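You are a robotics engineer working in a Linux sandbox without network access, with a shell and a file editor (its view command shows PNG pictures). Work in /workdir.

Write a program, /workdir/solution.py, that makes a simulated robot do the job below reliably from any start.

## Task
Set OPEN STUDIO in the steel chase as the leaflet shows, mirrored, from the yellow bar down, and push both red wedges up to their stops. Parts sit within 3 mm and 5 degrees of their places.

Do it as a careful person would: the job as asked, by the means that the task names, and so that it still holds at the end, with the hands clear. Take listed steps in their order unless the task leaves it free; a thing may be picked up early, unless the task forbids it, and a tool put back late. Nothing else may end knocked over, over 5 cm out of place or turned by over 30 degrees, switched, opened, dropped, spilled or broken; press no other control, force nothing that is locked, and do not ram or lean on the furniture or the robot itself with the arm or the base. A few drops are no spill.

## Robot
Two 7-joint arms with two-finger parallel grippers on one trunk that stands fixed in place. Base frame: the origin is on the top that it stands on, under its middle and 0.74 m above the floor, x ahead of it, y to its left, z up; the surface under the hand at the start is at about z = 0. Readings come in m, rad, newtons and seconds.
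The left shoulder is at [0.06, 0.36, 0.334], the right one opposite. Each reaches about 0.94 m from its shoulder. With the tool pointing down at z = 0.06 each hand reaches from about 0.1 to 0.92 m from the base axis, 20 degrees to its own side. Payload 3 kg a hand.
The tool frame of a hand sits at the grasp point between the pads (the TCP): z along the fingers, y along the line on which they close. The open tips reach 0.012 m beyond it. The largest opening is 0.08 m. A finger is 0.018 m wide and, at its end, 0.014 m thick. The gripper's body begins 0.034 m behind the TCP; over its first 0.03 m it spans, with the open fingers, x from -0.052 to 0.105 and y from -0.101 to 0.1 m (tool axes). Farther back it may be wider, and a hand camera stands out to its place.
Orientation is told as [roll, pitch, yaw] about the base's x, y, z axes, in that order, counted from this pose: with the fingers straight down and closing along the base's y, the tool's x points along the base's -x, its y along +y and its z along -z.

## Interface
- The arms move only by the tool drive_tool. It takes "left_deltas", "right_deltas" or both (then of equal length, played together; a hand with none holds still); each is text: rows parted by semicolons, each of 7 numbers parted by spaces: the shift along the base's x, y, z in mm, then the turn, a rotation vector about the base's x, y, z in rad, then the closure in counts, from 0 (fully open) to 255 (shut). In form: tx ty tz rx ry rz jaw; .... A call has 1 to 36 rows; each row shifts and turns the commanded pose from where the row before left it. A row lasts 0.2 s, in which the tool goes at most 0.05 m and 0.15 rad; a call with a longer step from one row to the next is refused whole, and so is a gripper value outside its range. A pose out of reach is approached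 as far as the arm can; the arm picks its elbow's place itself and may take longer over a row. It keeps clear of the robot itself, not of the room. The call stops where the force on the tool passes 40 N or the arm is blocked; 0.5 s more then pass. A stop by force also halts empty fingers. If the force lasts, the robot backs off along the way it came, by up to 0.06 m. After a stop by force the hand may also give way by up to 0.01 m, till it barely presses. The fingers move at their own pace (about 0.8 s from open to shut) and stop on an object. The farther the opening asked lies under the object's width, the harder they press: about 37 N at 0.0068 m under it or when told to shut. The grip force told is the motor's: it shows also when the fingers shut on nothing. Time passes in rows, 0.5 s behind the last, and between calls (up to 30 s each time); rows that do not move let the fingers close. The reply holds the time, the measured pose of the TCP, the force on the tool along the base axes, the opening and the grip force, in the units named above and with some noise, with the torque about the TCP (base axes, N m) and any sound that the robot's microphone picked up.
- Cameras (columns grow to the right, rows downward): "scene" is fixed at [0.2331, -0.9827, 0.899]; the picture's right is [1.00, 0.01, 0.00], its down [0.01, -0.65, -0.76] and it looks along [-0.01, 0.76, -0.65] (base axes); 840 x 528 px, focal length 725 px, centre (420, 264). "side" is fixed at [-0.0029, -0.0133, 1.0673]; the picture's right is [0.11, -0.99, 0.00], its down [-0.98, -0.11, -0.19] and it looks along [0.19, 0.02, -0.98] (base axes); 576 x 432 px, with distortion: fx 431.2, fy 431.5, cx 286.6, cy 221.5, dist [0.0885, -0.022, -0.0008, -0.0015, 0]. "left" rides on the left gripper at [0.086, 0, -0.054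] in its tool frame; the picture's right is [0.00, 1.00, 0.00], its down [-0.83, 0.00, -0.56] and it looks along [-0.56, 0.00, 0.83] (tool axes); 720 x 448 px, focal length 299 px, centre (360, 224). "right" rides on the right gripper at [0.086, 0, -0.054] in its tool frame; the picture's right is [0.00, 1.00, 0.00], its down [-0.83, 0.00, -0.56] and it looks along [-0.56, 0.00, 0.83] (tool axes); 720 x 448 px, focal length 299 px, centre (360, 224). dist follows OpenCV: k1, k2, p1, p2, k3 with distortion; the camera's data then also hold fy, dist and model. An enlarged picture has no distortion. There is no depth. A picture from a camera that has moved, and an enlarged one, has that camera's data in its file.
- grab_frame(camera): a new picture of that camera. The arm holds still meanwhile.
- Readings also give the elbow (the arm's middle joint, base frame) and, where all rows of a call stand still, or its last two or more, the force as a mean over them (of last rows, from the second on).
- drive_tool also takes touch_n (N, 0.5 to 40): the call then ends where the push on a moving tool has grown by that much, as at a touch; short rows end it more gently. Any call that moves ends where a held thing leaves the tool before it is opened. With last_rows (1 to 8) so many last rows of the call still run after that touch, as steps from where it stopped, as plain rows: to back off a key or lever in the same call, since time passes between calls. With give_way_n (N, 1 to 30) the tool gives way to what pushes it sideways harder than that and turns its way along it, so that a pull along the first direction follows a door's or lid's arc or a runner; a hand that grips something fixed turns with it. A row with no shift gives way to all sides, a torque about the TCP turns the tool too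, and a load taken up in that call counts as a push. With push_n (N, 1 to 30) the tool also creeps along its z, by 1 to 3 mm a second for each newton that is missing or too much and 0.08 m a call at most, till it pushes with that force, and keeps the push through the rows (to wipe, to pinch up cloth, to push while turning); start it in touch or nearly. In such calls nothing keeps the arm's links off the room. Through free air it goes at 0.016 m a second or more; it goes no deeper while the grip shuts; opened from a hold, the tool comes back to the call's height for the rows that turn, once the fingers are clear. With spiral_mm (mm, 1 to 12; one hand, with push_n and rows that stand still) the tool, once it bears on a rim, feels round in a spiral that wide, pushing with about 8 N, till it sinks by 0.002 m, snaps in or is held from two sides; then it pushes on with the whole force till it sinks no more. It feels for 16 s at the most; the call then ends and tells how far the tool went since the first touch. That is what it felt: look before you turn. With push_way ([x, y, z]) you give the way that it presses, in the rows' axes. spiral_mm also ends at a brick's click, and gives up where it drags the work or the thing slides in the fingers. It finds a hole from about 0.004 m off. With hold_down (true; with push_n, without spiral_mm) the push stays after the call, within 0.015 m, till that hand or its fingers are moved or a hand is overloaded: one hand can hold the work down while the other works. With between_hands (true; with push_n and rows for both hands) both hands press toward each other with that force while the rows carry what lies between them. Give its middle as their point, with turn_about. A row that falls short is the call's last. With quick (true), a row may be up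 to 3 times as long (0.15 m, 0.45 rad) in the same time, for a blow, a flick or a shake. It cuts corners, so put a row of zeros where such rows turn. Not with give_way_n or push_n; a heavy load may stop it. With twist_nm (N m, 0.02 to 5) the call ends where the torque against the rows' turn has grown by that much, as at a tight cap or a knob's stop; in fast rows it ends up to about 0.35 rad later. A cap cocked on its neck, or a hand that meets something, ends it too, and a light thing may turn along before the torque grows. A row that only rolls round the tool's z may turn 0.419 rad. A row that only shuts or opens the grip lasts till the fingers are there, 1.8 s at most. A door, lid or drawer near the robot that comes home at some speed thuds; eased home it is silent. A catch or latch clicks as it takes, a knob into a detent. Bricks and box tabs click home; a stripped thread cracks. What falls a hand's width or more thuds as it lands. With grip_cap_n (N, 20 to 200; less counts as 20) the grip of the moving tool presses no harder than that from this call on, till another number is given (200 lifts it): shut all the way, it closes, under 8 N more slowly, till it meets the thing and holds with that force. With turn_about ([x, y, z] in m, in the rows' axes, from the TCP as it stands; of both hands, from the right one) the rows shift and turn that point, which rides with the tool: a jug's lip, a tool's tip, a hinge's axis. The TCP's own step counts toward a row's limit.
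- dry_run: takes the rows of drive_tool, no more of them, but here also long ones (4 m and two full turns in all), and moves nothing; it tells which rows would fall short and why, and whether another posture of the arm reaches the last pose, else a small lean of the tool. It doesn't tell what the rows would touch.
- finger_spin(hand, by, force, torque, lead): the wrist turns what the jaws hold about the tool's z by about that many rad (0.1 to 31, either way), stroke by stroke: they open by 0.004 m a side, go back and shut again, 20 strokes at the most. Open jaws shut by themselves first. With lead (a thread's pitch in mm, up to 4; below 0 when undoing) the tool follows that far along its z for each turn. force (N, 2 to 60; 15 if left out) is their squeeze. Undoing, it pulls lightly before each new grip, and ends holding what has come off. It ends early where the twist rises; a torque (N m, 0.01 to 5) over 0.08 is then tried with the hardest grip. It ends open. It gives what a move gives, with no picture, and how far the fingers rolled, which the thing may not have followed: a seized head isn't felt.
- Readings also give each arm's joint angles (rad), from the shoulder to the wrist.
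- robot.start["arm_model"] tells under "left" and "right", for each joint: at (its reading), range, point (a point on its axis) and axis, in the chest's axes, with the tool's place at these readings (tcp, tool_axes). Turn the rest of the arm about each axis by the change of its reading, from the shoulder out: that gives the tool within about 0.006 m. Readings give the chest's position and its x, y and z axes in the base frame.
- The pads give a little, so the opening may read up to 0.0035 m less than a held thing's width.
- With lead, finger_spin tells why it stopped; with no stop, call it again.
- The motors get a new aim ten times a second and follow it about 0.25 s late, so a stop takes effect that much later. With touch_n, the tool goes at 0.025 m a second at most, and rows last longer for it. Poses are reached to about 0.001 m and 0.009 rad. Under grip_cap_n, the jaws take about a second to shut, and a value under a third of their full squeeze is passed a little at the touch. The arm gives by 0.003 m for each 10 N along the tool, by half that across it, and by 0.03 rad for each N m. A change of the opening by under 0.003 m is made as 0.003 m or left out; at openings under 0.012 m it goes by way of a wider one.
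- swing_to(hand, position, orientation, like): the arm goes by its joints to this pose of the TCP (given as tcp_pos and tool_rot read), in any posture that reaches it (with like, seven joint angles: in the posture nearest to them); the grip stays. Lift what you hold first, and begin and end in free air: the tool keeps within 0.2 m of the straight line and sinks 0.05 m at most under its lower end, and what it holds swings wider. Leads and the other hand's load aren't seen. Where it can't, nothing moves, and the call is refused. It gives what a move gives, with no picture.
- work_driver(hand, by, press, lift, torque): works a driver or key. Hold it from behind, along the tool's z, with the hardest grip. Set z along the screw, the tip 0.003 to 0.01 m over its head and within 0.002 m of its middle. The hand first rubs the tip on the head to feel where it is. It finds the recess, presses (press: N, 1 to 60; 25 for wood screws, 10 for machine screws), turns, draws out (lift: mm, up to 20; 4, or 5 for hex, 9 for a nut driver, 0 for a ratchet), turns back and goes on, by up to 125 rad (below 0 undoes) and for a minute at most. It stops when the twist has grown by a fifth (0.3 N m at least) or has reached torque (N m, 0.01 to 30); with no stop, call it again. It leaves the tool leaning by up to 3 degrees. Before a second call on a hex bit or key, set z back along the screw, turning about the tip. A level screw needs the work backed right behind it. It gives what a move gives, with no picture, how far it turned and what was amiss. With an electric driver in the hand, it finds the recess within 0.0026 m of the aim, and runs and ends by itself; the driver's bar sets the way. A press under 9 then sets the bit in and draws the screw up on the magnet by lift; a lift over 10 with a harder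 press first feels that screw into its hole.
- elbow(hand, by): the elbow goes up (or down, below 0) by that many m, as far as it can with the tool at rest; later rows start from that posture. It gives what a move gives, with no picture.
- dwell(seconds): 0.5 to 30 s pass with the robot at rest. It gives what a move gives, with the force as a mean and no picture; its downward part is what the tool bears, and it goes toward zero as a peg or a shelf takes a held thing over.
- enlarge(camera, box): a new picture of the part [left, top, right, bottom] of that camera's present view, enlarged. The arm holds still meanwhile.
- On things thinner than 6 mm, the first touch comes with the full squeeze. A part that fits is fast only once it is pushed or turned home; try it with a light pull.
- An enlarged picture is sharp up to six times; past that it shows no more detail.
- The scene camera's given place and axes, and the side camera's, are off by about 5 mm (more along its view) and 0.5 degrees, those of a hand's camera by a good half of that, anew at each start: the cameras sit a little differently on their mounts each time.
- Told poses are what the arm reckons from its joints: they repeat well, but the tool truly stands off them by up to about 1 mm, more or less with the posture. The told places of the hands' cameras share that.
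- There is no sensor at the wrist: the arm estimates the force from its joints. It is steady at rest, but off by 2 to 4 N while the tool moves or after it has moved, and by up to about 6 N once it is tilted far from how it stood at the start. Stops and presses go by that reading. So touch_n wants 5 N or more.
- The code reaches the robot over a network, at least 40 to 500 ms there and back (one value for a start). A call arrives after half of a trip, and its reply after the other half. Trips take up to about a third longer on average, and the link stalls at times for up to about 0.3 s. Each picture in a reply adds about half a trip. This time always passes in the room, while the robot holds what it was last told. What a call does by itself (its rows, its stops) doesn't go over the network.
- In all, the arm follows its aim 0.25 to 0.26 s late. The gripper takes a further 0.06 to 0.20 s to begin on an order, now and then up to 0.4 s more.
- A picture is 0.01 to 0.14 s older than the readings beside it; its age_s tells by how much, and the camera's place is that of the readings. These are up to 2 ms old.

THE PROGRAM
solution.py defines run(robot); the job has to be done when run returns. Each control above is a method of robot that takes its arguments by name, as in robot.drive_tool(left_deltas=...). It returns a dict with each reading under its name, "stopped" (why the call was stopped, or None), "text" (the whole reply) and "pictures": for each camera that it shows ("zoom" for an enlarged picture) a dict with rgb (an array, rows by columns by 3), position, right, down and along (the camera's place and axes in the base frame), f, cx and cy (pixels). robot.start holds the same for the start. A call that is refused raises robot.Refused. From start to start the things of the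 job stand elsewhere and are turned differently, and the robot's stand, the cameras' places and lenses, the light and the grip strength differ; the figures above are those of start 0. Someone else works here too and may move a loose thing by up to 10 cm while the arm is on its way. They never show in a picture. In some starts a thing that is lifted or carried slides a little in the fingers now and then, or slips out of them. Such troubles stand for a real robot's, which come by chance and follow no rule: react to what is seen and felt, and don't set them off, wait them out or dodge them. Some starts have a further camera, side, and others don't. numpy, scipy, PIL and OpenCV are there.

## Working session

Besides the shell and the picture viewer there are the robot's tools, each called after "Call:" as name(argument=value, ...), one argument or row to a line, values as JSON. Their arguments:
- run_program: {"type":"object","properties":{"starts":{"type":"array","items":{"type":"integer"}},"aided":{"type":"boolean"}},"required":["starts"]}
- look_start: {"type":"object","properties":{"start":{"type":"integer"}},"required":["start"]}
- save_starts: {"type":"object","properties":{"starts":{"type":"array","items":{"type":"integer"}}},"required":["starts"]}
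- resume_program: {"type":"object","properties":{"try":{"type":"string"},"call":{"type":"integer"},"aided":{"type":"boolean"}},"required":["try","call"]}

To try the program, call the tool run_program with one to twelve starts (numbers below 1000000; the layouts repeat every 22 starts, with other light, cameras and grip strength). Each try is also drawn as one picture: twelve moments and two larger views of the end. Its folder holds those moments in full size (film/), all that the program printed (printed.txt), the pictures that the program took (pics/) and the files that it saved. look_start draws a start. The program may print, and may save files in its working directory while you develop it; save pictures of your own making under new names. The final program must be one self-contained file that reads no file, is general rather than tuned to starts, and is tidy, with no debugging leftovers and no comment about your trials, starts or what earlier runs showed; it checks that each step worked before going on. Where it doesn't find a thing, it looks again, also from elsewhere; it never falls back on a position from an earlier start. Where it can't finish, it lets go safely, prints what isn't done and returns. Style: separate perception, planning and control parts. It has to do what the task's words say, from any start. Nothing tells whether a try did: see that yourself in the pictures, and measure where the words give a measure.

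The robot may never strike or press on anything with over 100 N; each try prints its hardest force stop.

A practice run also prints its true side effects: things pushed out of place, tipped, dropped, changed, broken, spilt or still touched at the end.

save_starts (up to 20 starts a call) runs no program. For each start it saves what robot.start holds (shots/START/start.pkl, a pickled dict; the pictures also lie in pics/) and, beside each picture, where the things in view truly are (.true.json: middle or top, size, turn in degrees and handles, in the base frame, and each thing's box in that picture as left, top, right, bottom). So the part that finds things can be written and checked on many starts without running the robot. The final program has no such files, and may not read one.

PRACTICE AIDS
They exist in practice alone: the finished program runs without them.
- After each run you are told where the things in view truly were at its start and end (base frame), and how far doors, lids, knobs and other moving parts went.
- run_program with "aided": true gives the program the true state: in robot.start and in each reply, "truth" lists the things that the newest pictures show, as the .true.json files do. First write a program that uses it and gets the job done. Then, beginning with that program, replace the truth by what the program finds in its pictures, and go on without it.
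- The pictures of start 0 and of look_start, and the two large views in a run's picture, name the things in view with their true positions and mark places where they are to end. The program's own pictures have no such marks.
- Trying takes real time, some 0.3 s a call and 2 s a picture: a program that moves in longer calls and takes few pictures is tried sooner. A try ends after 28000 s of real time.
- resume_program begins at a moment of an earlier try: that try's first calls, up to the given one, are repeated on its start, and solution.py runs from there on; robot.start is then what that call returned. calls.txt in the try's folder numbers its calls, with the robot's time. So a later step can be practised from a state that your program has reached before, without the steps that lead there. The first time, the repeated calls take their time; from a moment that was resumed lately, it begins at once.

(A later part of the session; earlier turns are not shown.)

View /workdir/pics/a.png

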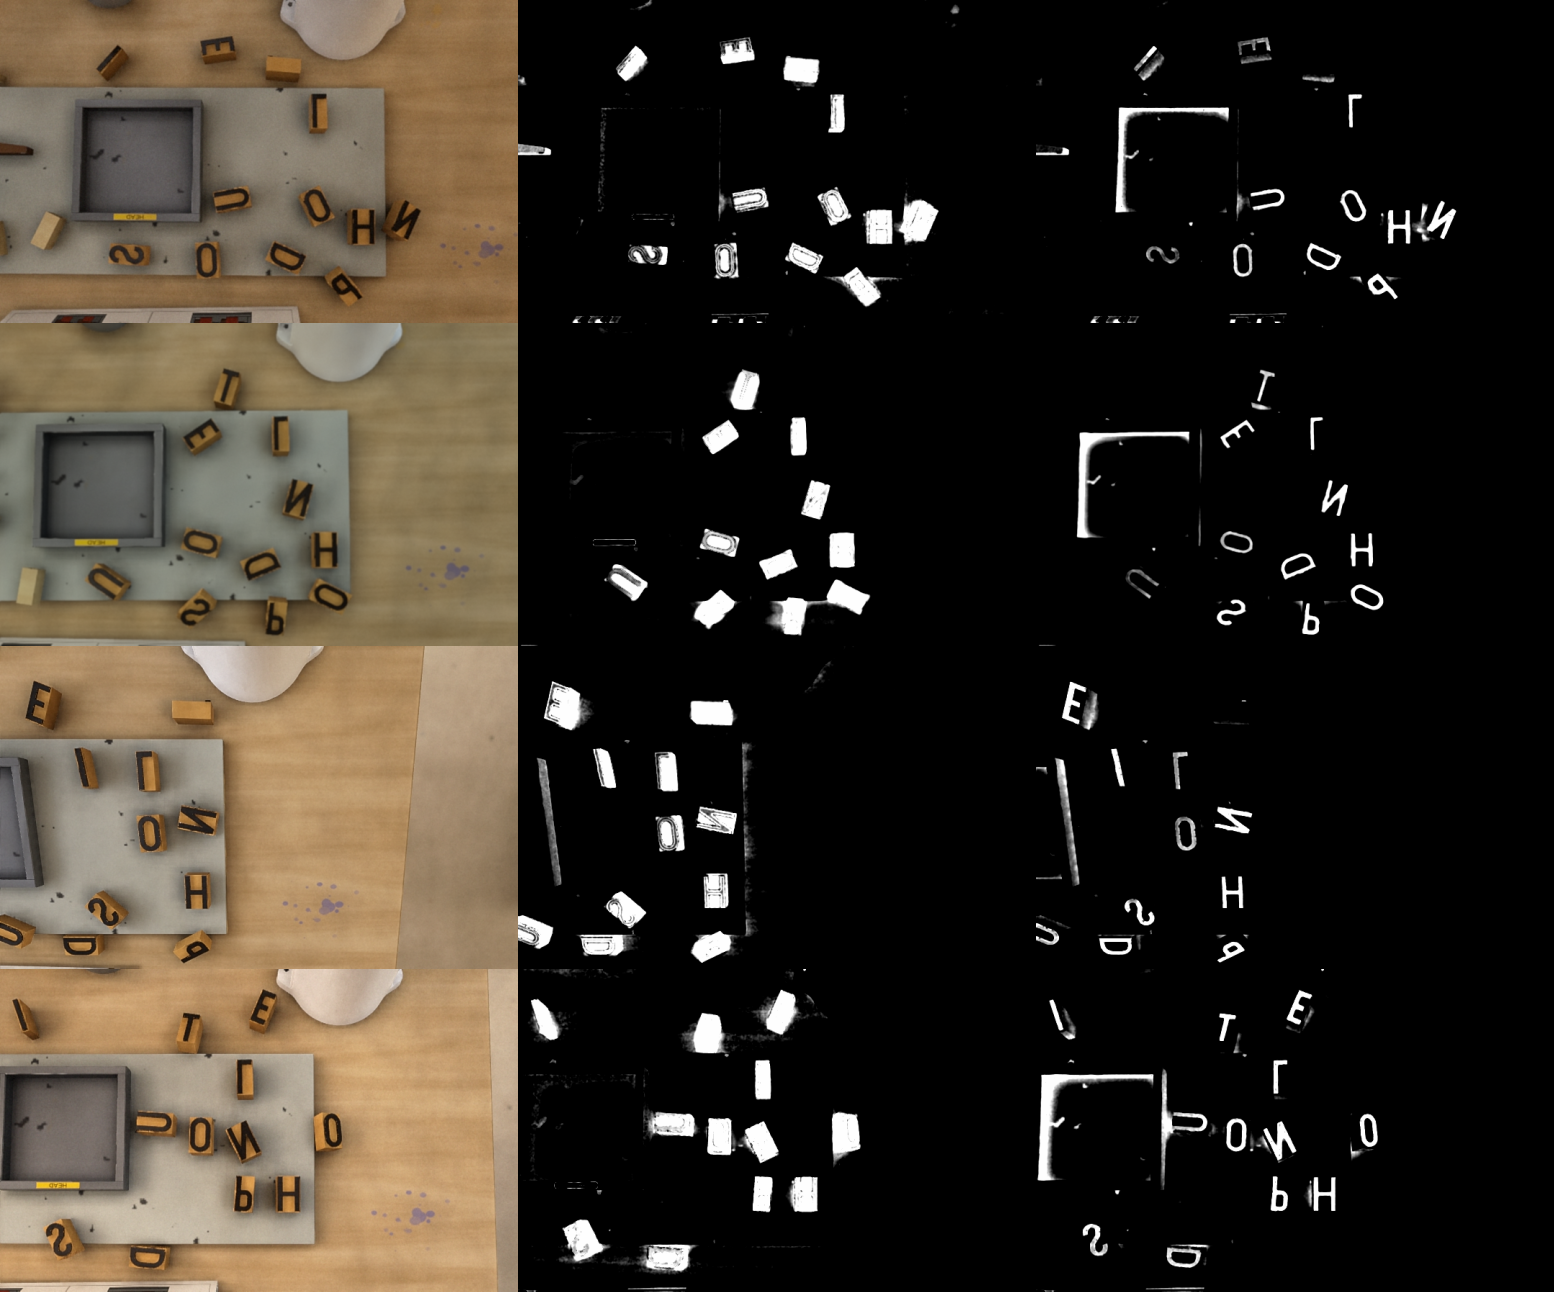

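```bash
cd /workdir && ls -la . src dev && wc -l src/*.py && cat src/a_geometry.py src/b_things.py
```

```text
.:
total 64
drwxr-xr-x  8 agent agent  4096 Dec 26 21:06 .
drwxr-xr-x 22 root  root   4096 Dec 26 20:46 ..
drwxr-xr-x  2 agent agent  4096 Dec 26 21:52 dev
-rw-r--r--  1 agent agent   661 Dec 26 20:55 mont.py
drwxr-xr-x  2 agent agent  4096 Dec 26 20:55 pics
drwxr-xr-x 42 agent agent  4096 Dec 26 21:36 runs
drwxr-xr-x 27 agent agent  4096 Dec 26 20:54 shots
-rw-r--r--  1 agent agent 14752 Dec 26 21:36 solution.py
drwxr-xr-x  2 agent agent  4096 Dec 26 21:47 src
drwxr-xr-x  3 agent agent  4096 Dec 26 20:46 start0
-rw-r--r--  1 agent agent   735 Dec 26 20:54 stats.py

dev:
total 180
drwxr-xr-x 2 agent agent  4096 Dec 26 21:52 .
drwxr-xr-x 8 agent agent  4096 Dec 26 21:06 ..
-rw-r--r-- 1 agent agent  1103 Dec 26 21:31 body.py
-rw-r--r-- 1 agent agent 14668 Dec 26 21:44 cal.pkl
-rw-r--r-- 1 agent agent  5334 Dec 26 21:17 calib.py
-rw-r--r-- 1 agent agent  2586 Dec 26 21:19 collect_survey.py
-rw-r--r-- 1 agent agent  1907 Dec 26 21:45 data.py
-rw-r--r-- 1 agent agent   917 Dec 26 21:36 exp_head.py
-rw-r--r-- 1 agent agent  2590 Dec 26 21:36 exp_probe.py
-rw-r--r-- 1 agent agent  3012 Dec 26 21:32 exp_reach.py
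-rw-r--r-- 1 agent agent  3622 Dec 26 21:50 found0.pkl
-rw-r--r-- 1 agent agent  3462 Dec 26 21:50 found1.pkl
-rw-r--r-- 1 agent agent  3296 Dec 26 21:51 found10.pkl
-rw-r--r-- 1 agent agent  3132 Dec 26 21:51 found11.pkl
-rw-r--r-- 1 agent agent  3134 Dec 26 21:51 found12.pkl
-rw-r--r-- 1 agent agent  3134 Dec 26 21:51 found13.pkl
-rw-r--r-- 1 agent agent  3134 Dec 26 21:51 found14.pkl
-rw-r--r-- 1 agent agent  3134 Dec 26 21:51 found15.pkl
-rw-r--r-- 1 agent agent  3132 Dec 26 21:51 found16.pkl
-rw-r--r-- 1 agent agent  3132 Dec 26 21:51 found17.pkl
-rw-r--r-- 1 agent agent  3296 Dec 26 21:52 found18.pkl
-rw-r--r-- 1 agent agent  3462 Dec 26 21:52 found19.pkl
-rw-r--r-- 1 agent agent  3134 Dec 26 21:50 found2.pkl
-rw-r--r-- 1 agent agent  3134 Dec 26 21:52 found20.pkl
-rw-r--r-- 1 agent agent  3298 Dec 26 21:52 found21.pkl
-rw-r--r-- 1 agent agent  3130 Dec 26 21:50 found3.pkl
-rw-r--r-- 1 agent agent  3134 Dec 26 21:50 found4.pkl
-rw-r--r-- 1 agent agent  3130 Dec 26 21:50 found5.pkl
-rw-r--r-- 1 agent agent  3134 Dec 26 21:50 found6.pkl
-rw-r--r-- 1 agent agent  3134 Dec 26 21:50 found7.pkl
-rw-r--r-- 1 agent agent  3296 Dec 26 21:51 found8.pkl
-rw-r--r-- 1 agent agent  3134 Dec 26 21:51 found9.pkl
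-rw-r--r-- 1 agent agent   771 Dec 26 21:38 glyphs.py
-rw-r--r-- 1 agent agent  1446 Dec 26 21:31 hard.py
-rw-r--r-- 1 agent agent   176 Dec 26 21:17 m0.npy
-rw-r--r-- 1 agent agent   729 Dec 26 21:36 mk_probe.py
-rw-r--r-- 1 agent agent   960 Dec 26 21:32 mk_reach.py
-rw-r--r-- 1 agent agent   276 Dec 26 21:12 mod.py
-rw-r--r-- 1 agent agent   502 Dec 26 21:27 show_survey.py
-rw-r--r-- 1 agent agent  1856 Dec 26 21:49 t_detect.py
-rw-r--r-- 1 agent agent   423 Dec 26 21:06 util.py

src:
total 68
drwxr-xr-x 2 agent agent  4096 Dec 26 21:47 .
drwxr-xr-x 8 agent agent  4096 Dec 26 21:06 ..
-rw-r--r-- 1 agent agent  4006 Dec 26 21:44 a_geometry.py
-rw-r--r-- 1 agent agent  9093 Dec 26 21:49 b_things.py
-rw-r--r-- 1 agent agent  8696 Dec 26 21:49 c1_views.py
-rw-r--r-- 1 agent agent  4190 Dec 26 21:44 c2_fixtures.py
-rw-r--r-- 1 agent agent 13114 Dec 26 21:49 c3_parts.py
-rw-r--r-- 1 agent agent  3316 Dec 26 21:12 d_kinematics.py
-rw-r--r-- 1 agent agent  3275 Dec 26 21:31 e_body.py
  122 src/a_geometry.py
  176 src/b_things.py
  180 src/c1_views.py
   82 src/c2_fixtures.py
  236 src/c3_parts.py
   62 src/d_kinematics.py
   53 src/e_body.py
  911 total
import itertools
import math
from dataclasses import dataclass, field, replace

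import cv2
import numpy as np
from scipy import ndimage
from scipy.optimize import least_squares
from scipy.spatial.transform import Rotation

# =====================================================================================
# Geometry.  Lengths are in metres, angles in radians, poses are 4 x 4 matrices.
# =====================================================================================

MM = 1e-3
DEG = math.pi / 180
X, Y, Z = np.eye(3)


def rot(axis, angle=1.0):
    return Rotation.from_rotvec(np.asarray(axis, float) * angle).as_matrix()


def pose(position=(0, 0, 0), rotation=None):
    result = np.eye(4)
    result[:3, 3] = position
    if rotation is not None:
        result[:3, :3] = rotation
    return result


def turn(axis, angle):
    return pose(rotation=rot(axis, angle))


def inverse(frame):
    back = frame[:3, :3].T
    return pose(-back @ frame[:3, 3], back)


def apply(frame, points):
    return np.asarray(points, float) @ frame[:3, :3].T + frame[:3, 3]


def shifted(frame, shift):
    return pose(frame[:3, 3] + shift, frame[:3, :3])


def nudged(frame, step):
    """The frame shifted by step[:3] and turned about its own origin by step[3:]."""
    return pose(frame[:3, 3] + step[:3], rot(step[3:]) @ frame[:3, :3])


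def difference(start, end):
    """The step that nudges start into end."""
    spin = Rotation.from_matrix(end[:3, :3] @ start[:3, :3].T).as_rotvec()
    return np.concatenate([end[:3, 3] - start[:3, 3], spin])


def apart(start, end):
    """Distance and angle between two poses."""
    step = difference(start, end)
    return np.linalg.norm(step[:3]), np.linalg.norm(step[3:])


def unit(vector):
    return vector / (np.linalg.norm(vector, axis=-1, keepdims=True) + 1e-12)


def turn_between(source, target):
    """The shortest rotation that takes one unit vector to another."""
    axis = np.cross(source, target)
    return rot(unit(axis), math.atan2(np.linalg.norm(axis), source @ target))


def heading(direction):
    return math.atan2(direction[1], direction[0])


def rectangle(x0, x1, y0, y1):
    return np.array([(x0, y0), (x1, y0), (x1, y1), (x0, y1)], float)


class Prism:
    """An outline (anticlockwise, in x and y) raised from z = low to z = high."""

    def __init__(self, outline, low, high):
        self.outline, self.low, self.high = np.asarray(outline, float), low, high
        count = len(self.outline)
        self.foot = np.column_stack([self.outline, np.full(count, low)])
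        self.top = np.column_stack([self.outline, np.full(count, high)])
        self.corners = np.vstack([self.foot, self.top])
        self.sides = np.cross(unit(np.roll(self.foot, -1, 0) - self.foot), Z)
        self.normals = np.vstack([self.sides, Z, -Z])
        self.offsets = np.append((self.sides * self.foot).sum(1), [high, -low])

    def edges(self):
        """Each edge as its two ends and the normals of the two faces that meet in it."""
        for i, side in enumerate(self.sides):
            j = (i + 1) % len(self.sides)
            yield self.top[i], self.top[j], Z, side
            yield self.foot[i], self.foot[j], -Z, side
            yield self.foot[j], self.top[j], side, self.sides[j]

    def distance(self, points):
        """Signed distance of points from a convex prism (never overestimated)."""
        return (points @ self.normals.T - self.offsets).max(-1)

    def blocks(self, points, eye):
        """Whether a convex prism lies between each point and the eye."""
        rate = (eye - points) @ self.normals.T
        room = self.offsets - points @ self.normals.T - 0.15 * MM
        share = room / np.where(abs(rate) < 1e-12, 1e-12, rate)
        enter = np.where(rate < 0, share, 0).max(1)
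        leave = np.where(rate >= 0, share, 1).min(1)
        return enter < leave


def box(x0, x1, y0, y1, z0, z1):
    """A box, given in millimetres."""
    return Prism(rectangle(x0, x1, y0, y1) * MM, z0 * MM, z1 * MM)

# =====================================================================================
# The things of the job.  In each thing's own frame, as it lies in the finished forme,
# x points to the right, y to the yellow head bar and z up.
# =====================================================================================

SLAB_TOP, CHASE_FLOOR = 12 * MM, 15 * MM
CHASE_WIDTH, CHASE_LENGTH, WALL_HEIGHT, WALL_THICKNESS = 159.6 * MM, 152.6 * MM, 14 * MM, 12 * MM
SORT_WIDTHS = dict(O=31, P=26, E=24, N=32, S=28, T=27, U=29, D=30, I=12, H=31, L=23)
STROKE = 6.7
ANY_EDGE, DARK_INSIDE = 0, 1


def arc(x, y, radius, start, end):
    angles = np.radians(np.linspace(start, end, 7))
    return list(zip(x + radius * np.cos(angles), y + radius * np.sin(angles)))


def glyph_strokes(letter):
    """The middle lines of a mirrored letter, in millimetres."""
    a, b = (SORT_WIDTHS[letter] - 3 - STROKE) / 2, 24 - STROKE / 2
    stem, other_stem = [(a, -24), (a, 24)], [(-a, -24), (-a, 24)]
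    top, foot = [(-20, b), (20, b)], [(-20, -b), (20, -b)]
    return {
        "O": [arc(0, b - a, a, 0, 180) + arc(0, a - b, a, 180, 360) + [(a, b - a)]],
        "P": [stem, [(a, b)] + arc(6 - a, b - 6, 6, 90, 180) + arc(6 - a, 4, 6, 180, 270) + [(a, -2)]],
        "E": [stem, top, foot, [(a, 0), (-7.5, 0)]],
        "N": [stem, other_stem, [(-a - 1.5, -27), (a + 1.5, 27)]],
        "S": [arc(0, b - a, a, 180, 0) + [(5.6, 3), (-5.6, -3)] + arc(0, a - b, a, 180, 360)],
        "T": [top, [(0, -24), (0, 24)]],
        "U": [[(-a, 24)] + arc(0, a - b, a, 180, 360) + [(a, 24)]],
        "D": [stem, [(a, b)] + arc(12 - a, b - 12, 12, 90, 180) + arc(12 - a, 12 - b, 12, 180, 270) + [(a, -b)]],
        "I": [[(0, -24), (0, 24)]],
        "H": [stem, other_stem, [(-a, 0), (a, 0)]],
        "L": [stem, foot],
    }[letter]


def glyph_outlines(letter):
    """The borders of the raised face of a sort, with the face to their left."""
    scale, half = 10, np.array([SORT_WIDTHS[letter] / 2 - 1.5, 24])
    face = np.zeros((2 * half[::-1] * scale).astype(int), np.uint8)
    for line in glyph_strokes(letter):
        line = (np.array(line, float) + half) * scale - 0.5
        for start, end in zip(line, line[1:]):
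            aside = unit(end - start)[::-1] * (1, -1) * (STROKE * scale - 1) / 2
            cv2.fillConvexPoly(face, np.int32(np.round([start + aside, end + aside, end - aside, start - aside])), 1)
        for joint in np.int32(np.round(line[1:-1])):
            cv2.circle(face, tuple(joint), int(STROKE * scale / 2), 1, -1)
    borders, _ = cv2.findContours(face, cv2.RETR_LIST, cv2.CHAIN_APPROX_NONE)
    return [((cv2.approxPolyDP(border, 2.5, True)[::-1, 0] + 0.5) / scale - half) * MM
            for border in borders if cv2.contourArea(border) > scale ** 2]


def covered(outlines, points, margin=0.0):
    """Which points (x, y) lie in the area that the outlines enclose, or within a margin of it."""
    depths = np.array([[cv2.pointPolygonTest(np.float32(outline / MM), tuple(point / MM), True)
                        for point in points] for outline in outlines]).reshape(len(outlines), len(points))
    return ((depths > 0).sum(0) % 2 == 1) | (abs(depths) < margin / MM).any(0)


class Edges:
    """Points along edges, each with its direction, the normals of its two faces and its look."""

    def __init__(self, edges, pitch=3 * MM):
        rows = []
        for start, end, first, second, look in edges:
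            count = max(1, round(math.dist(start, end) / pitch))
            for share in (np.arange(count) + 0.5) / count:
                rows.append([*(start + share * (end - start)), *unit(end - start), *first, *second, look])
        rows = np.array(rows)
        self.points, self.ways, self.first, self.second = (rows[:, i:i + 3] for i in range(0, 12, 3))
        self.looks = rows[:, 12]


def plain(edges):
    return [(*edge, ANY_EDGE) for edge in edges]


class Kind:
    """The shape and colour of a part, about the middle of the box that bounds it."""

    def __init__(self, name, colour, outline, height, pieces=(), letter=False, half_turns=()):
        self.name, self.colour = name, colour
        outline = np.array(outline, float) * MM
        self.size = np.append(np.ptp(outline, axis=0), height * MM)
        low, high = -self.size[2] / 2, self.size[2] / 2
        self.solids = [Prism(np.array(piece) * MM, low, high) for piece in pieces] or [Prism(outline, low, high)]
        self.glyph = glyph_outlines(name) if letter else []
        self.body = Prism(outline, low, high - 2.5 * MM * letter)
        self.corners = Prism(outline, low, high).corners
        self.self_screens = self.solids if pieces else [self.body] * letter
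        self.symmetries = [np.eye(4)] + [turn(axis, math.pi) for axis in half_turns]
        edges = plain(self.body.edges())
        for border in self.glyph:
            edges += [(*edge, DARK_INSIDE) for edge in Prism(border, self.body.high, high).edges()
                      if edge[0][2] == edge[1][2]]
        self.edges = Edges(edges)
        self.frame_points = np.vstack([self.corners, Edges(plain(Prism(outline, low, high).edges()), 7 * MM).points])
        self.skin, self.skin_normals, self.skin_areas, self.skin_inked = self.sample_skin(3.4 * MM)

    def sample_skin(self, pitch):
        """Points spread over all faces: their places, normals, areas and whether they are inked."""
        def steps(length):
            count = max(2, round(length / pitch))
            return (np.arange(count) + 0.5) / count

        body, rows = self.body, []
        plan = (np.array(list(itertools.product(steps(self.size[0]), steps(self.size[1])))) - 0.5) * self.size[:2]
        cell = self.size[0] * self.size[1] / len(plan)
        plan = plan[covered([body.outline], plan)]
        for point, inked in zip(plan, covered(self.glyph, plan)):
            rows += [[*point, self.size[2] / 2 if inked else body.high, *Z, cell, inked], [*point, body.low, *-Z, cell, 0]]
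        for start, end, normal in zip(body.foot, np.roll(body.foot, -1, 0), body.sides):
            length, height = math.dist(start, end), body.high - body.low
            shares = list(itertools.product(steps(length), steps(height)))
            for along, up in shares:
                rows.append([*(start + along * (end - start) + up * height * Z), *normal, length * height / len(shares), 0])
            if self.glyph:
                rim = start + steps(length)[:, None] * (end - start) + (height + 1.25 * MM) * Z - 2 * MM * normal
                for point in rim[covered(self.glyph, rim[:, :2], 2 * MM)]:
                    rows.append([*point, *normal, length * 2.5 * MM / len(rim), 1])
        rows = np.array(rows)
        return rows[:, :3], rows[:, 3:6], rows[:, 6], rows[:, 7] > 0


def centred(width, length):
    return rectangle(-width / 2, width / 2, -length / 2, length / 2)


SORTS = {letter: Kind(letter, "boxwood", centred(width, 50), 23, letter=True, half_turns=[Z] * (letter in "ONSIH"))
         for letter, width in SORT_WIDTHS.items()}
SPACER = Kind("spacing block", "pale", centred(22, 50), 17, half_turns=[X, Y, Z])
REGLET = Kind("reglet", "pale", centred(157, 10), 16, half_turns=[X, Y, Z])
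WEDGE = Kind("wedge", "red", [(-18, -14), (18, -14), (18, 9.5), (-18, 14)], 22)
STICK = Kind("foot stick", "brown",
             [(-78.5, 13.5), (-78.5, 3.5), (-14.5, -4.5), (-14.5, -13.5), (0, -13.5), (0, 3.5), (64, -4.5),
              (64, -13.5), (78.5, -13.5), (78.5, 13.5)], 14,
             pieces=[[(-78.5, 3.5), (-14.5, -4.5), (-14.5, 13.5), (-78.5, 13.5)], rectangle(-14.5, 0, -13.5, 13.5),
                     [(0, 3.5), (64, -4.5), (64, 13.5), (0, 13.5)], rectangle(64, 78.5, -13.5, 13.5)])


class Fixture:
    """Something that is seen and kept clear of, but never picked up."""

    def __init__(self, name, solids, edges):
        self.name, self.edges = name, Edges(plain(edges), 5 * MM)
        self.solids = self.self_screens = solids


def chase_shape():
    """The chase, about the middle of its floor."""
    x, y, wall = CHASE_WIDTH / 2, CHASE_LENGTH / 2, WALL_THICKNESS
    bars = [(-x - wall, -x, -y - wall, y + wall), (x, x + wall, -y - wall, y + wall),
            (-x, x, -y - wall, -y), (-x, x, y, y + wall)]
    outside = Prism(centred(2 * (x + wall), 2 * (y + wall)), SLAB_TOP - CHASE_FLOOR, WALL_HEIGHT)
    inside = list(Prism(centred(2 * x, 2 * y), 0, WALL_HEIGHT).edges())
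    label = Prism(rectangle(-30, 30, -3.75, 3.75) * MM + (0, y + wall / 2), 0, WALL_HEIGHT)
    edges = list(outside.edges()) + [(start, end, Z, Z) for start, end, *_ in list(label.edges())[::3]]
    edges += [(start, end, Z, -side) for start, end, _, side in inside[::3]]
    solids = [Prism(rectangle(*bar), outside.low, WALL_HEIGHT) for bar in bars] + [Prism(outside.outline, outside.low, 0)]
    return Fixture("chase", solids, edges)


CHASE = chase_shape()
SLAB_BOX = box(-360, 360, -140, 140, -12, 0)
SLAB = Fixture("slab", [SLAB_BOX], SLAB_BOX.edges())


@dataclass(eq=False)
class Thing:
    kind: object
    pose: np.ndarray

    @property
    def middle(self):
        return self.pose[:3, 3]
```

```bash
cd /workdir && cat src/c1_views.py src/c2_fixtures.py
```

```text
# =====================================================================================
# Perception: pictures, and shapes fitted to the edges in them.
# =====================================================================================


@dataclass(eq=False)
class Camera:
    """What has been learnt of a hand's camera: its error on the mount and the slab's colour in it."""
    error: np.ndarray = field(default_factory=lambda: np.eye(4))
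    grey: np.ndarray = None
    table: np.ndarray = None


class View:
    def __init__(self, picture, camera):
        axes = np.column_stack([picture["right"], picture["down"], picture["along"]])
        self.told = pose(picture["position"], Rotation.from_matrix(axes).as_matrix())
        self.camera, self.focal = camera, picture["f"]
        self.centre = np.array([picture["cx"], picture["cy"]]) - 0.5
        self.shades = np.log(cv2.GaussianBlur(picture["rgb"].astype(np.float32), (0, 0), 0.8) + 12)
        self.extent = np.array(self.shades.shape[1::-1])

    @property
    def frame(self):
        return self.told @ self.camera.error

    @property
    def eye(self):
        return self.frame[:3, 3]

    def project(self, points):
        local = apply(inverse(self.frame), points)
        return local[..., :2] / np.maximum(local[..., 2:], 1e-3) * self.focal + self.centre

    def shows(self, points, margin=2):
        pixels = self.project(points)
        return ((pixels > margin) & (pixels < self.extent - margin)).all(-1)

    def at_height(self, pixels, height):
        """Where the rays through some pixels meet a level plane."""
        slopes = (np.asarray(pixels, float) - self.centre) / self.focal
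        rays = np.concatenate([slopes, np.ones_like(slopes[..., :1])], -1) @ self.frame[:3, :3].T
        return self.eye + rays * (height - self.eye[2]) / np.minimum(rays[..., 2:], -1e-3)


def sample(image, pixels):
    """An image read between its pixels, at a table of places."""
    return cv2.remap(image, np.float32(pixels), None, cv2.INTER_LINEAR, borderMode=cv2.BORDER_REPLICATE)


def hidden(points, eye, things):
    mask = np.zeros(len(points), bool)
    for thing in things:
        back = inverse(thing.pose)
        local, viewpoint = apply(back, points), apply(back, eye)
        for solid in thing.kind.solids:
            mask |= solid.blocks(local, viewpoint)
    return mask


def visible_edges(view, thing, screens=()):
    """The numbers of the edge points of a thing that a view should show."""
    edges, viewpoint = thing.kind.edges, apply(inverse(thing.pose), view.eye)
    sight = unit(viewpoint - edges.points)
    first, second = (sight * edges.first).sum(1), (sight * edges.second).sum(1)
    outline = (first > 0) != (second > 0)
    crease = (np.minimum(first, second) > 0.15) & (edges.looks == ANY_EDGE)
    points = apply(thing.pose, edges.points)
    chosen = np.flatnonzero((outline | crease) & view.shows(points, 5) & (abs((sight * edges.ways).sum(1)) < 0.95))
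    for solid in thing.kind.self_screens:
        chosen = chosen[~solid.blocks(edges.points[chosen], viewpoint)]
    screens = [other for other in screens if other is not thing]
    return chosen[~hidden(points[chosen], view.eye, screens)]


@dataclass
class Trace:
    """Edge points of a thing and where a view really shows them, measured across the edges."""
    view: View
    thing: Thing
    points: np.ndarray
    across: np.ndarray
    found: np.ndarray
    strength: np.ndarray

    def misfit(self):
        """How far each point lies from its edge in the picture, in metres at the thing."""
        points = apply(self.thing.pose, self.points)
        depth = (points - self.view.eye) @ self.view.frame[:3, 2]
        return ((self.view.project(points) * self.across).sum(1) - self.found) * depth / self.view.focal

    def gradients(self):
        """How the misfits change with a nudge of the thing, and with one of the camera on its mount."""
        points = apply(self.thing.pose, self.points)
        local = apply(inverse(self.view.frame), points)
        slope = np.column_stack([self.across, -(self.across * local[:, :2]).sum(1) / local[:, 2]])
        outward = slope @ self.view.frame[:3, :3].T
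        return (np.hstack([outward, np.cross(points - self.thing.middle, outward)]),
                -np.hstack([slope, np.cross(local, slope)]))


def trace(view, thing, chosen, reach):
    """Search the picture across each chosen edge point, as far as reach, for the sharpest change."""
    edges = thing.kind.edges
    points = apply(thing.pose, edges.points[chosen])
    pixels = view.project(points)
    along = unit(view.project(points + MM * edges.ways[chosen] @ thing.pose[:3, :3].T) - pixels)
    across = along[:, ::-1] * (-1, 1)
    scale = view.focal / np.linalg.norm(points - view.eye, axis=1).mean()
    radius, blur = reach * scale + 1, max(1.0, scale * 0.3 * MM)
    offsets = np.arange(-math.ceil(2 * radius / blur) - 2, math.ceil(2 * radius / blur) + 3) * blur / 2
    line = pixels[:, None] + offsets[:, None] * across[:, None]
    profile = sum(sample(view.shades, line + step * blur * along[:, None]) for step in (-1.5, 0, 1.5)) / 3
    change = profile[:, 4:] - profile[:, :-4]
    sharpness = np.where(edges.looks[chosen, None] == DARK_INSIDE, change.sum(2) / math.sqrt(3),
                         np.linalg.norm(change, axis=2))
    offsets = offsets[2:-2]
    best = (sharpness * np.exp(-0.5 * (offsets / radius) ** 2)).argmax(1).clip(1, len(offsets) - 2)
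    before, peak, after = (sharpness[np.arange(len(best)), best + step] for step in (-1, 0, 1))
    fraction = np.clip(0.5 * (before - after) / np.minimum(before - 2 * peak + after, -1e-6), -2, 2)
    found = (pixels * across).sum(1) + offsets[best] + fraction * blur / 2
    return Trace(view, thing, edges.points[chosen], across, found, np.clip(peak / 0.15, 0, 1) * (abs(fraction) < 2))


def spread(shift, angle):
    """How far a pose may be off: along the three axes (mm) and about them (degrees)."""
    return np.concatenate([np.broadcast_to(shift, 3) * MM, np.broadcast_to(angle, 3) * DEG])


FREE, LEVEL, MOUNT = spread(20, 20), spread((20, 20, 0.2), (0.05, 0.05, 20)), spread((3, 3, 6), 0.5)
EDGE_NOISE = 1.2 * MM


class Adjustment:
    """Robust least squares over the poses of things (a dict of each to its spread) and of cameras."""

    def __init__(self, things, cameras=()):
        self.things, self.cameras = things, cameras
        self.spreads = np.concatenate([*things.values(), *[MOUNT] * len(cameras)])
        self.moved = np.zeros(len(self.spreads))
        self.slots = {unknown: slice(6 * i, 6 * i + 6) for i, unknown in enumerate([*things, *cameras])}

    def improve(self, traces, tolerance):
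        normal, pull = np.diag(self.spreads ** -2.0), -self.moved / self.spreads ** 2
        for traced in traces:
            misfit, rows = traced.misfit(), np.zeros((len(traced.points), len(self.spreads)))
            rows[:, self.slots[traced.thing]], of_camera = traced.gradients()
            if traced.view.camera in self.slots:
                rows[:, self.slots[traced.view.camera]] = of_camera
            weights = traced.strength / (1 + (misfit / tolerance) ** 2) / EDGE_NOISE ** 2
            normal += rows.T @ (rows * weights[:, None])
            pull -= rows.T @ (misfit * weights)
        step = np.linalg.solve(normal, pull)
        self.moved += step
        for thing in self.things:
            thing.pose = nudged(thing.pose, step[self.slots[thing]])
        for camera in self.cameras:
            camera.error = camera.error @ nudged(np.eye(4), step[self.slots[camera]])


def fit(views, things, reaches, screens=(), cameras=()):
    """Move things onto their edges in the views, searching as far as each reach (mm) in turn."""
    adjustment = Adjustment(things, cameras)
    seen = [(view, thing, visible_edges(view, thing, screens)) for view in views for thing in things]
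    for reach in reaches:
        traces = [trace(view, thing, chosen, reach * MM) for view, thing, chosen in seen if len(chosen)]
        for _ in range(3):
            adjustment.improve(traces, max(0.25, reach / 3) * MM)


def agreement(views, thing, screens=()):
    """The share of a thing's edges that the views show in their places; None if it is out of sight."""
    shares = []
    for view in views:
        chosen = visible_edges(view, thing, screens)
        if len(chosen):
            traced = trace(view, thing, chosen, 1.5 * MM)
            slack = 0.4 * MM + 0.7 * math.dist(view.eye, thing.middle) / view.focal
            shares.append(traced.strength * np.exp(-0.5 * (traced.misfit() / slack) ** 2))
    return np.concatenate(shares).mean() if sum(map(len, shares)) >= 12 else None
def tints(shades):
    """Lightness, warmth (red over blue) and greenness of colours given as logarithms."""
    return shades @ np.float32([[1 / 3, 1, -0.5], [1 / 3, 0, 1], [1 / 3, -1, -0.5]])


def patches(mask, least):
    """The pixels (column, row) of each connected patch of a mask that has some size."""
    count, labels, stats, _ = cv2.connectedComponentsWithStats(np.uint8(mask))
    return [np.argwhere(labels == label)[:, ::-1] for label in range(1, count) if stats[label, cv2.CC_STAT_AREA] >= least]


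def long_axis(points):
    """The middle, direction and length of a flat cloud of points."""
    middle = points.mean(0)
    variances, axes = np.linalg.eigh(np.cov((points - middle)[:, :2].T))
    return middle, heading(axes[:, 1]), math.sqrt(12 * variances[1])


def spot_chase(view):
    """The chase as one view shows it, found by its yellow label; None if it isn't there."""
    greenness, candidates = tints(view.shades)[..., 2], []
    for patch in patches(greenness > np.median(greenness) + 0.25, 80):
        middle, direction, length = long_axis(view.at_height(patch, CHASE_FLOOR + WALL_HEIGHT))
        for half_turn in (0, math.pi) if 45 * MM < length < 200 * MM else ():
            label = pose([*middle[:2], CHASE_FLOOR], rot(Z, direction + half_turn))
            chase = Thing(CHASE, label @ pose(-Y * (CHASE_LENGTH + WALL_THICKNESS) / 2))
            fit([view], {chase: spread(10, (0.5, 0.5, 5))}, (5, 4, 4, 3, 2, 1.5, 1, 0.7))
            if view.shows(chase.middle, 30):
                candidates.append((agreement([view], chase) or 0, chase))
    share, chase = max(candidates, key=lambda candidate: candidate[0], default=(0, None))
    return chase if share > 0.55 else None


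def find_chase(views):
    """The chase, from all the views that show it; the cameras' errors are found along with it."""
    sightings = [(view, twin) for view in views if (twin := spot_chase(view))]
    if not sightings:
        return None
    last = sightings[-1][1]
    chase = Thing(CHASE, pose([*last.middle[:2], CHASE_FLOOR], rot(Z, heading(last.pose[:, 0]))))
    traces = [replace(trace(view, twin, visible_edges(view, twin), MM), thing=chase) for view, twin in sightings]
    adjustment = Adjustment({chase: LEVEL}, list({view.camera: None for view, _ in sightings}))
    for tolerance in (10, 5, 2, 1, 0.5):
        adjustment.improve(traces, tolerance * MM)
    return chase


class Plan:
    """A level grid over a part of the table, onto which views are laid."""

    def __init__(self, low, high, pitch):
        self.xs, self.ys = (np.arange(start, end, pitch) for start, end in zip(low, high))
        self.pitch = pitch

    def points(self, height):
        return np.dstack([*np.meshgrid(self.xs, self.ys), np.full((len(self.ys), len(self.xs)), height)])

    def mean(self, views, layers, height):
        """The mean over the views of one image layer for each, at a height; zero where none sees."""
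        points = self.points(height)
        shown = [view.shows(points) for view in views]
        total = sum(sample(layer, view.project(points)) * mask for view, layer, mask in zip(views, layers, shown))
        return total / np.maximum(1, sum(shown))

    def place(self, index):
        row, column = np.unravel_index(index, (len(self.ys), len(self.xs)))
        return np.stack([self.xs[column], self.ys[row]], -1)


BENCH_LOW, BENCH_HIGH = (0.05, -0.68), (0.60, 0.68)


def find_slab(views, chase):
    """The grey slab under the chase, which is far less warm in colour than the table."""
    plan, warmths = Plan(BENCH_LOW, BENCH_HIGH, 4 * MM), [tints(view.shades)[..., 1] for view in views]
    greyness = plan.mean(views, [np.float32(warmth < np.percentile(warmth, 3) + 0.3) - 0.5 for warmth in warmths], SLAB_TOP)
    window = np.int32(np.ptp(SLAB_BOX.outline, axis=0)[::-1] / plan.pitch)
    middle = plan.place(cv2.blur(greyness, tuple(window), borderType=cv2.BORDER_CONSTANT).argmax())
    slab = Thing(SLAB, pose([*middle, SLAB_TOP], rot(Z, -math.pi / 2)))
    fit(views, {slab: LEVEL}, (12, 8, 5, 3))
    fit(views, {slab: LEVEL, chase: LEVEL}, (3, 2, 1.5, 1, 0.7), cameras=list({view.camera: None for view in views}))
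    return slab
```

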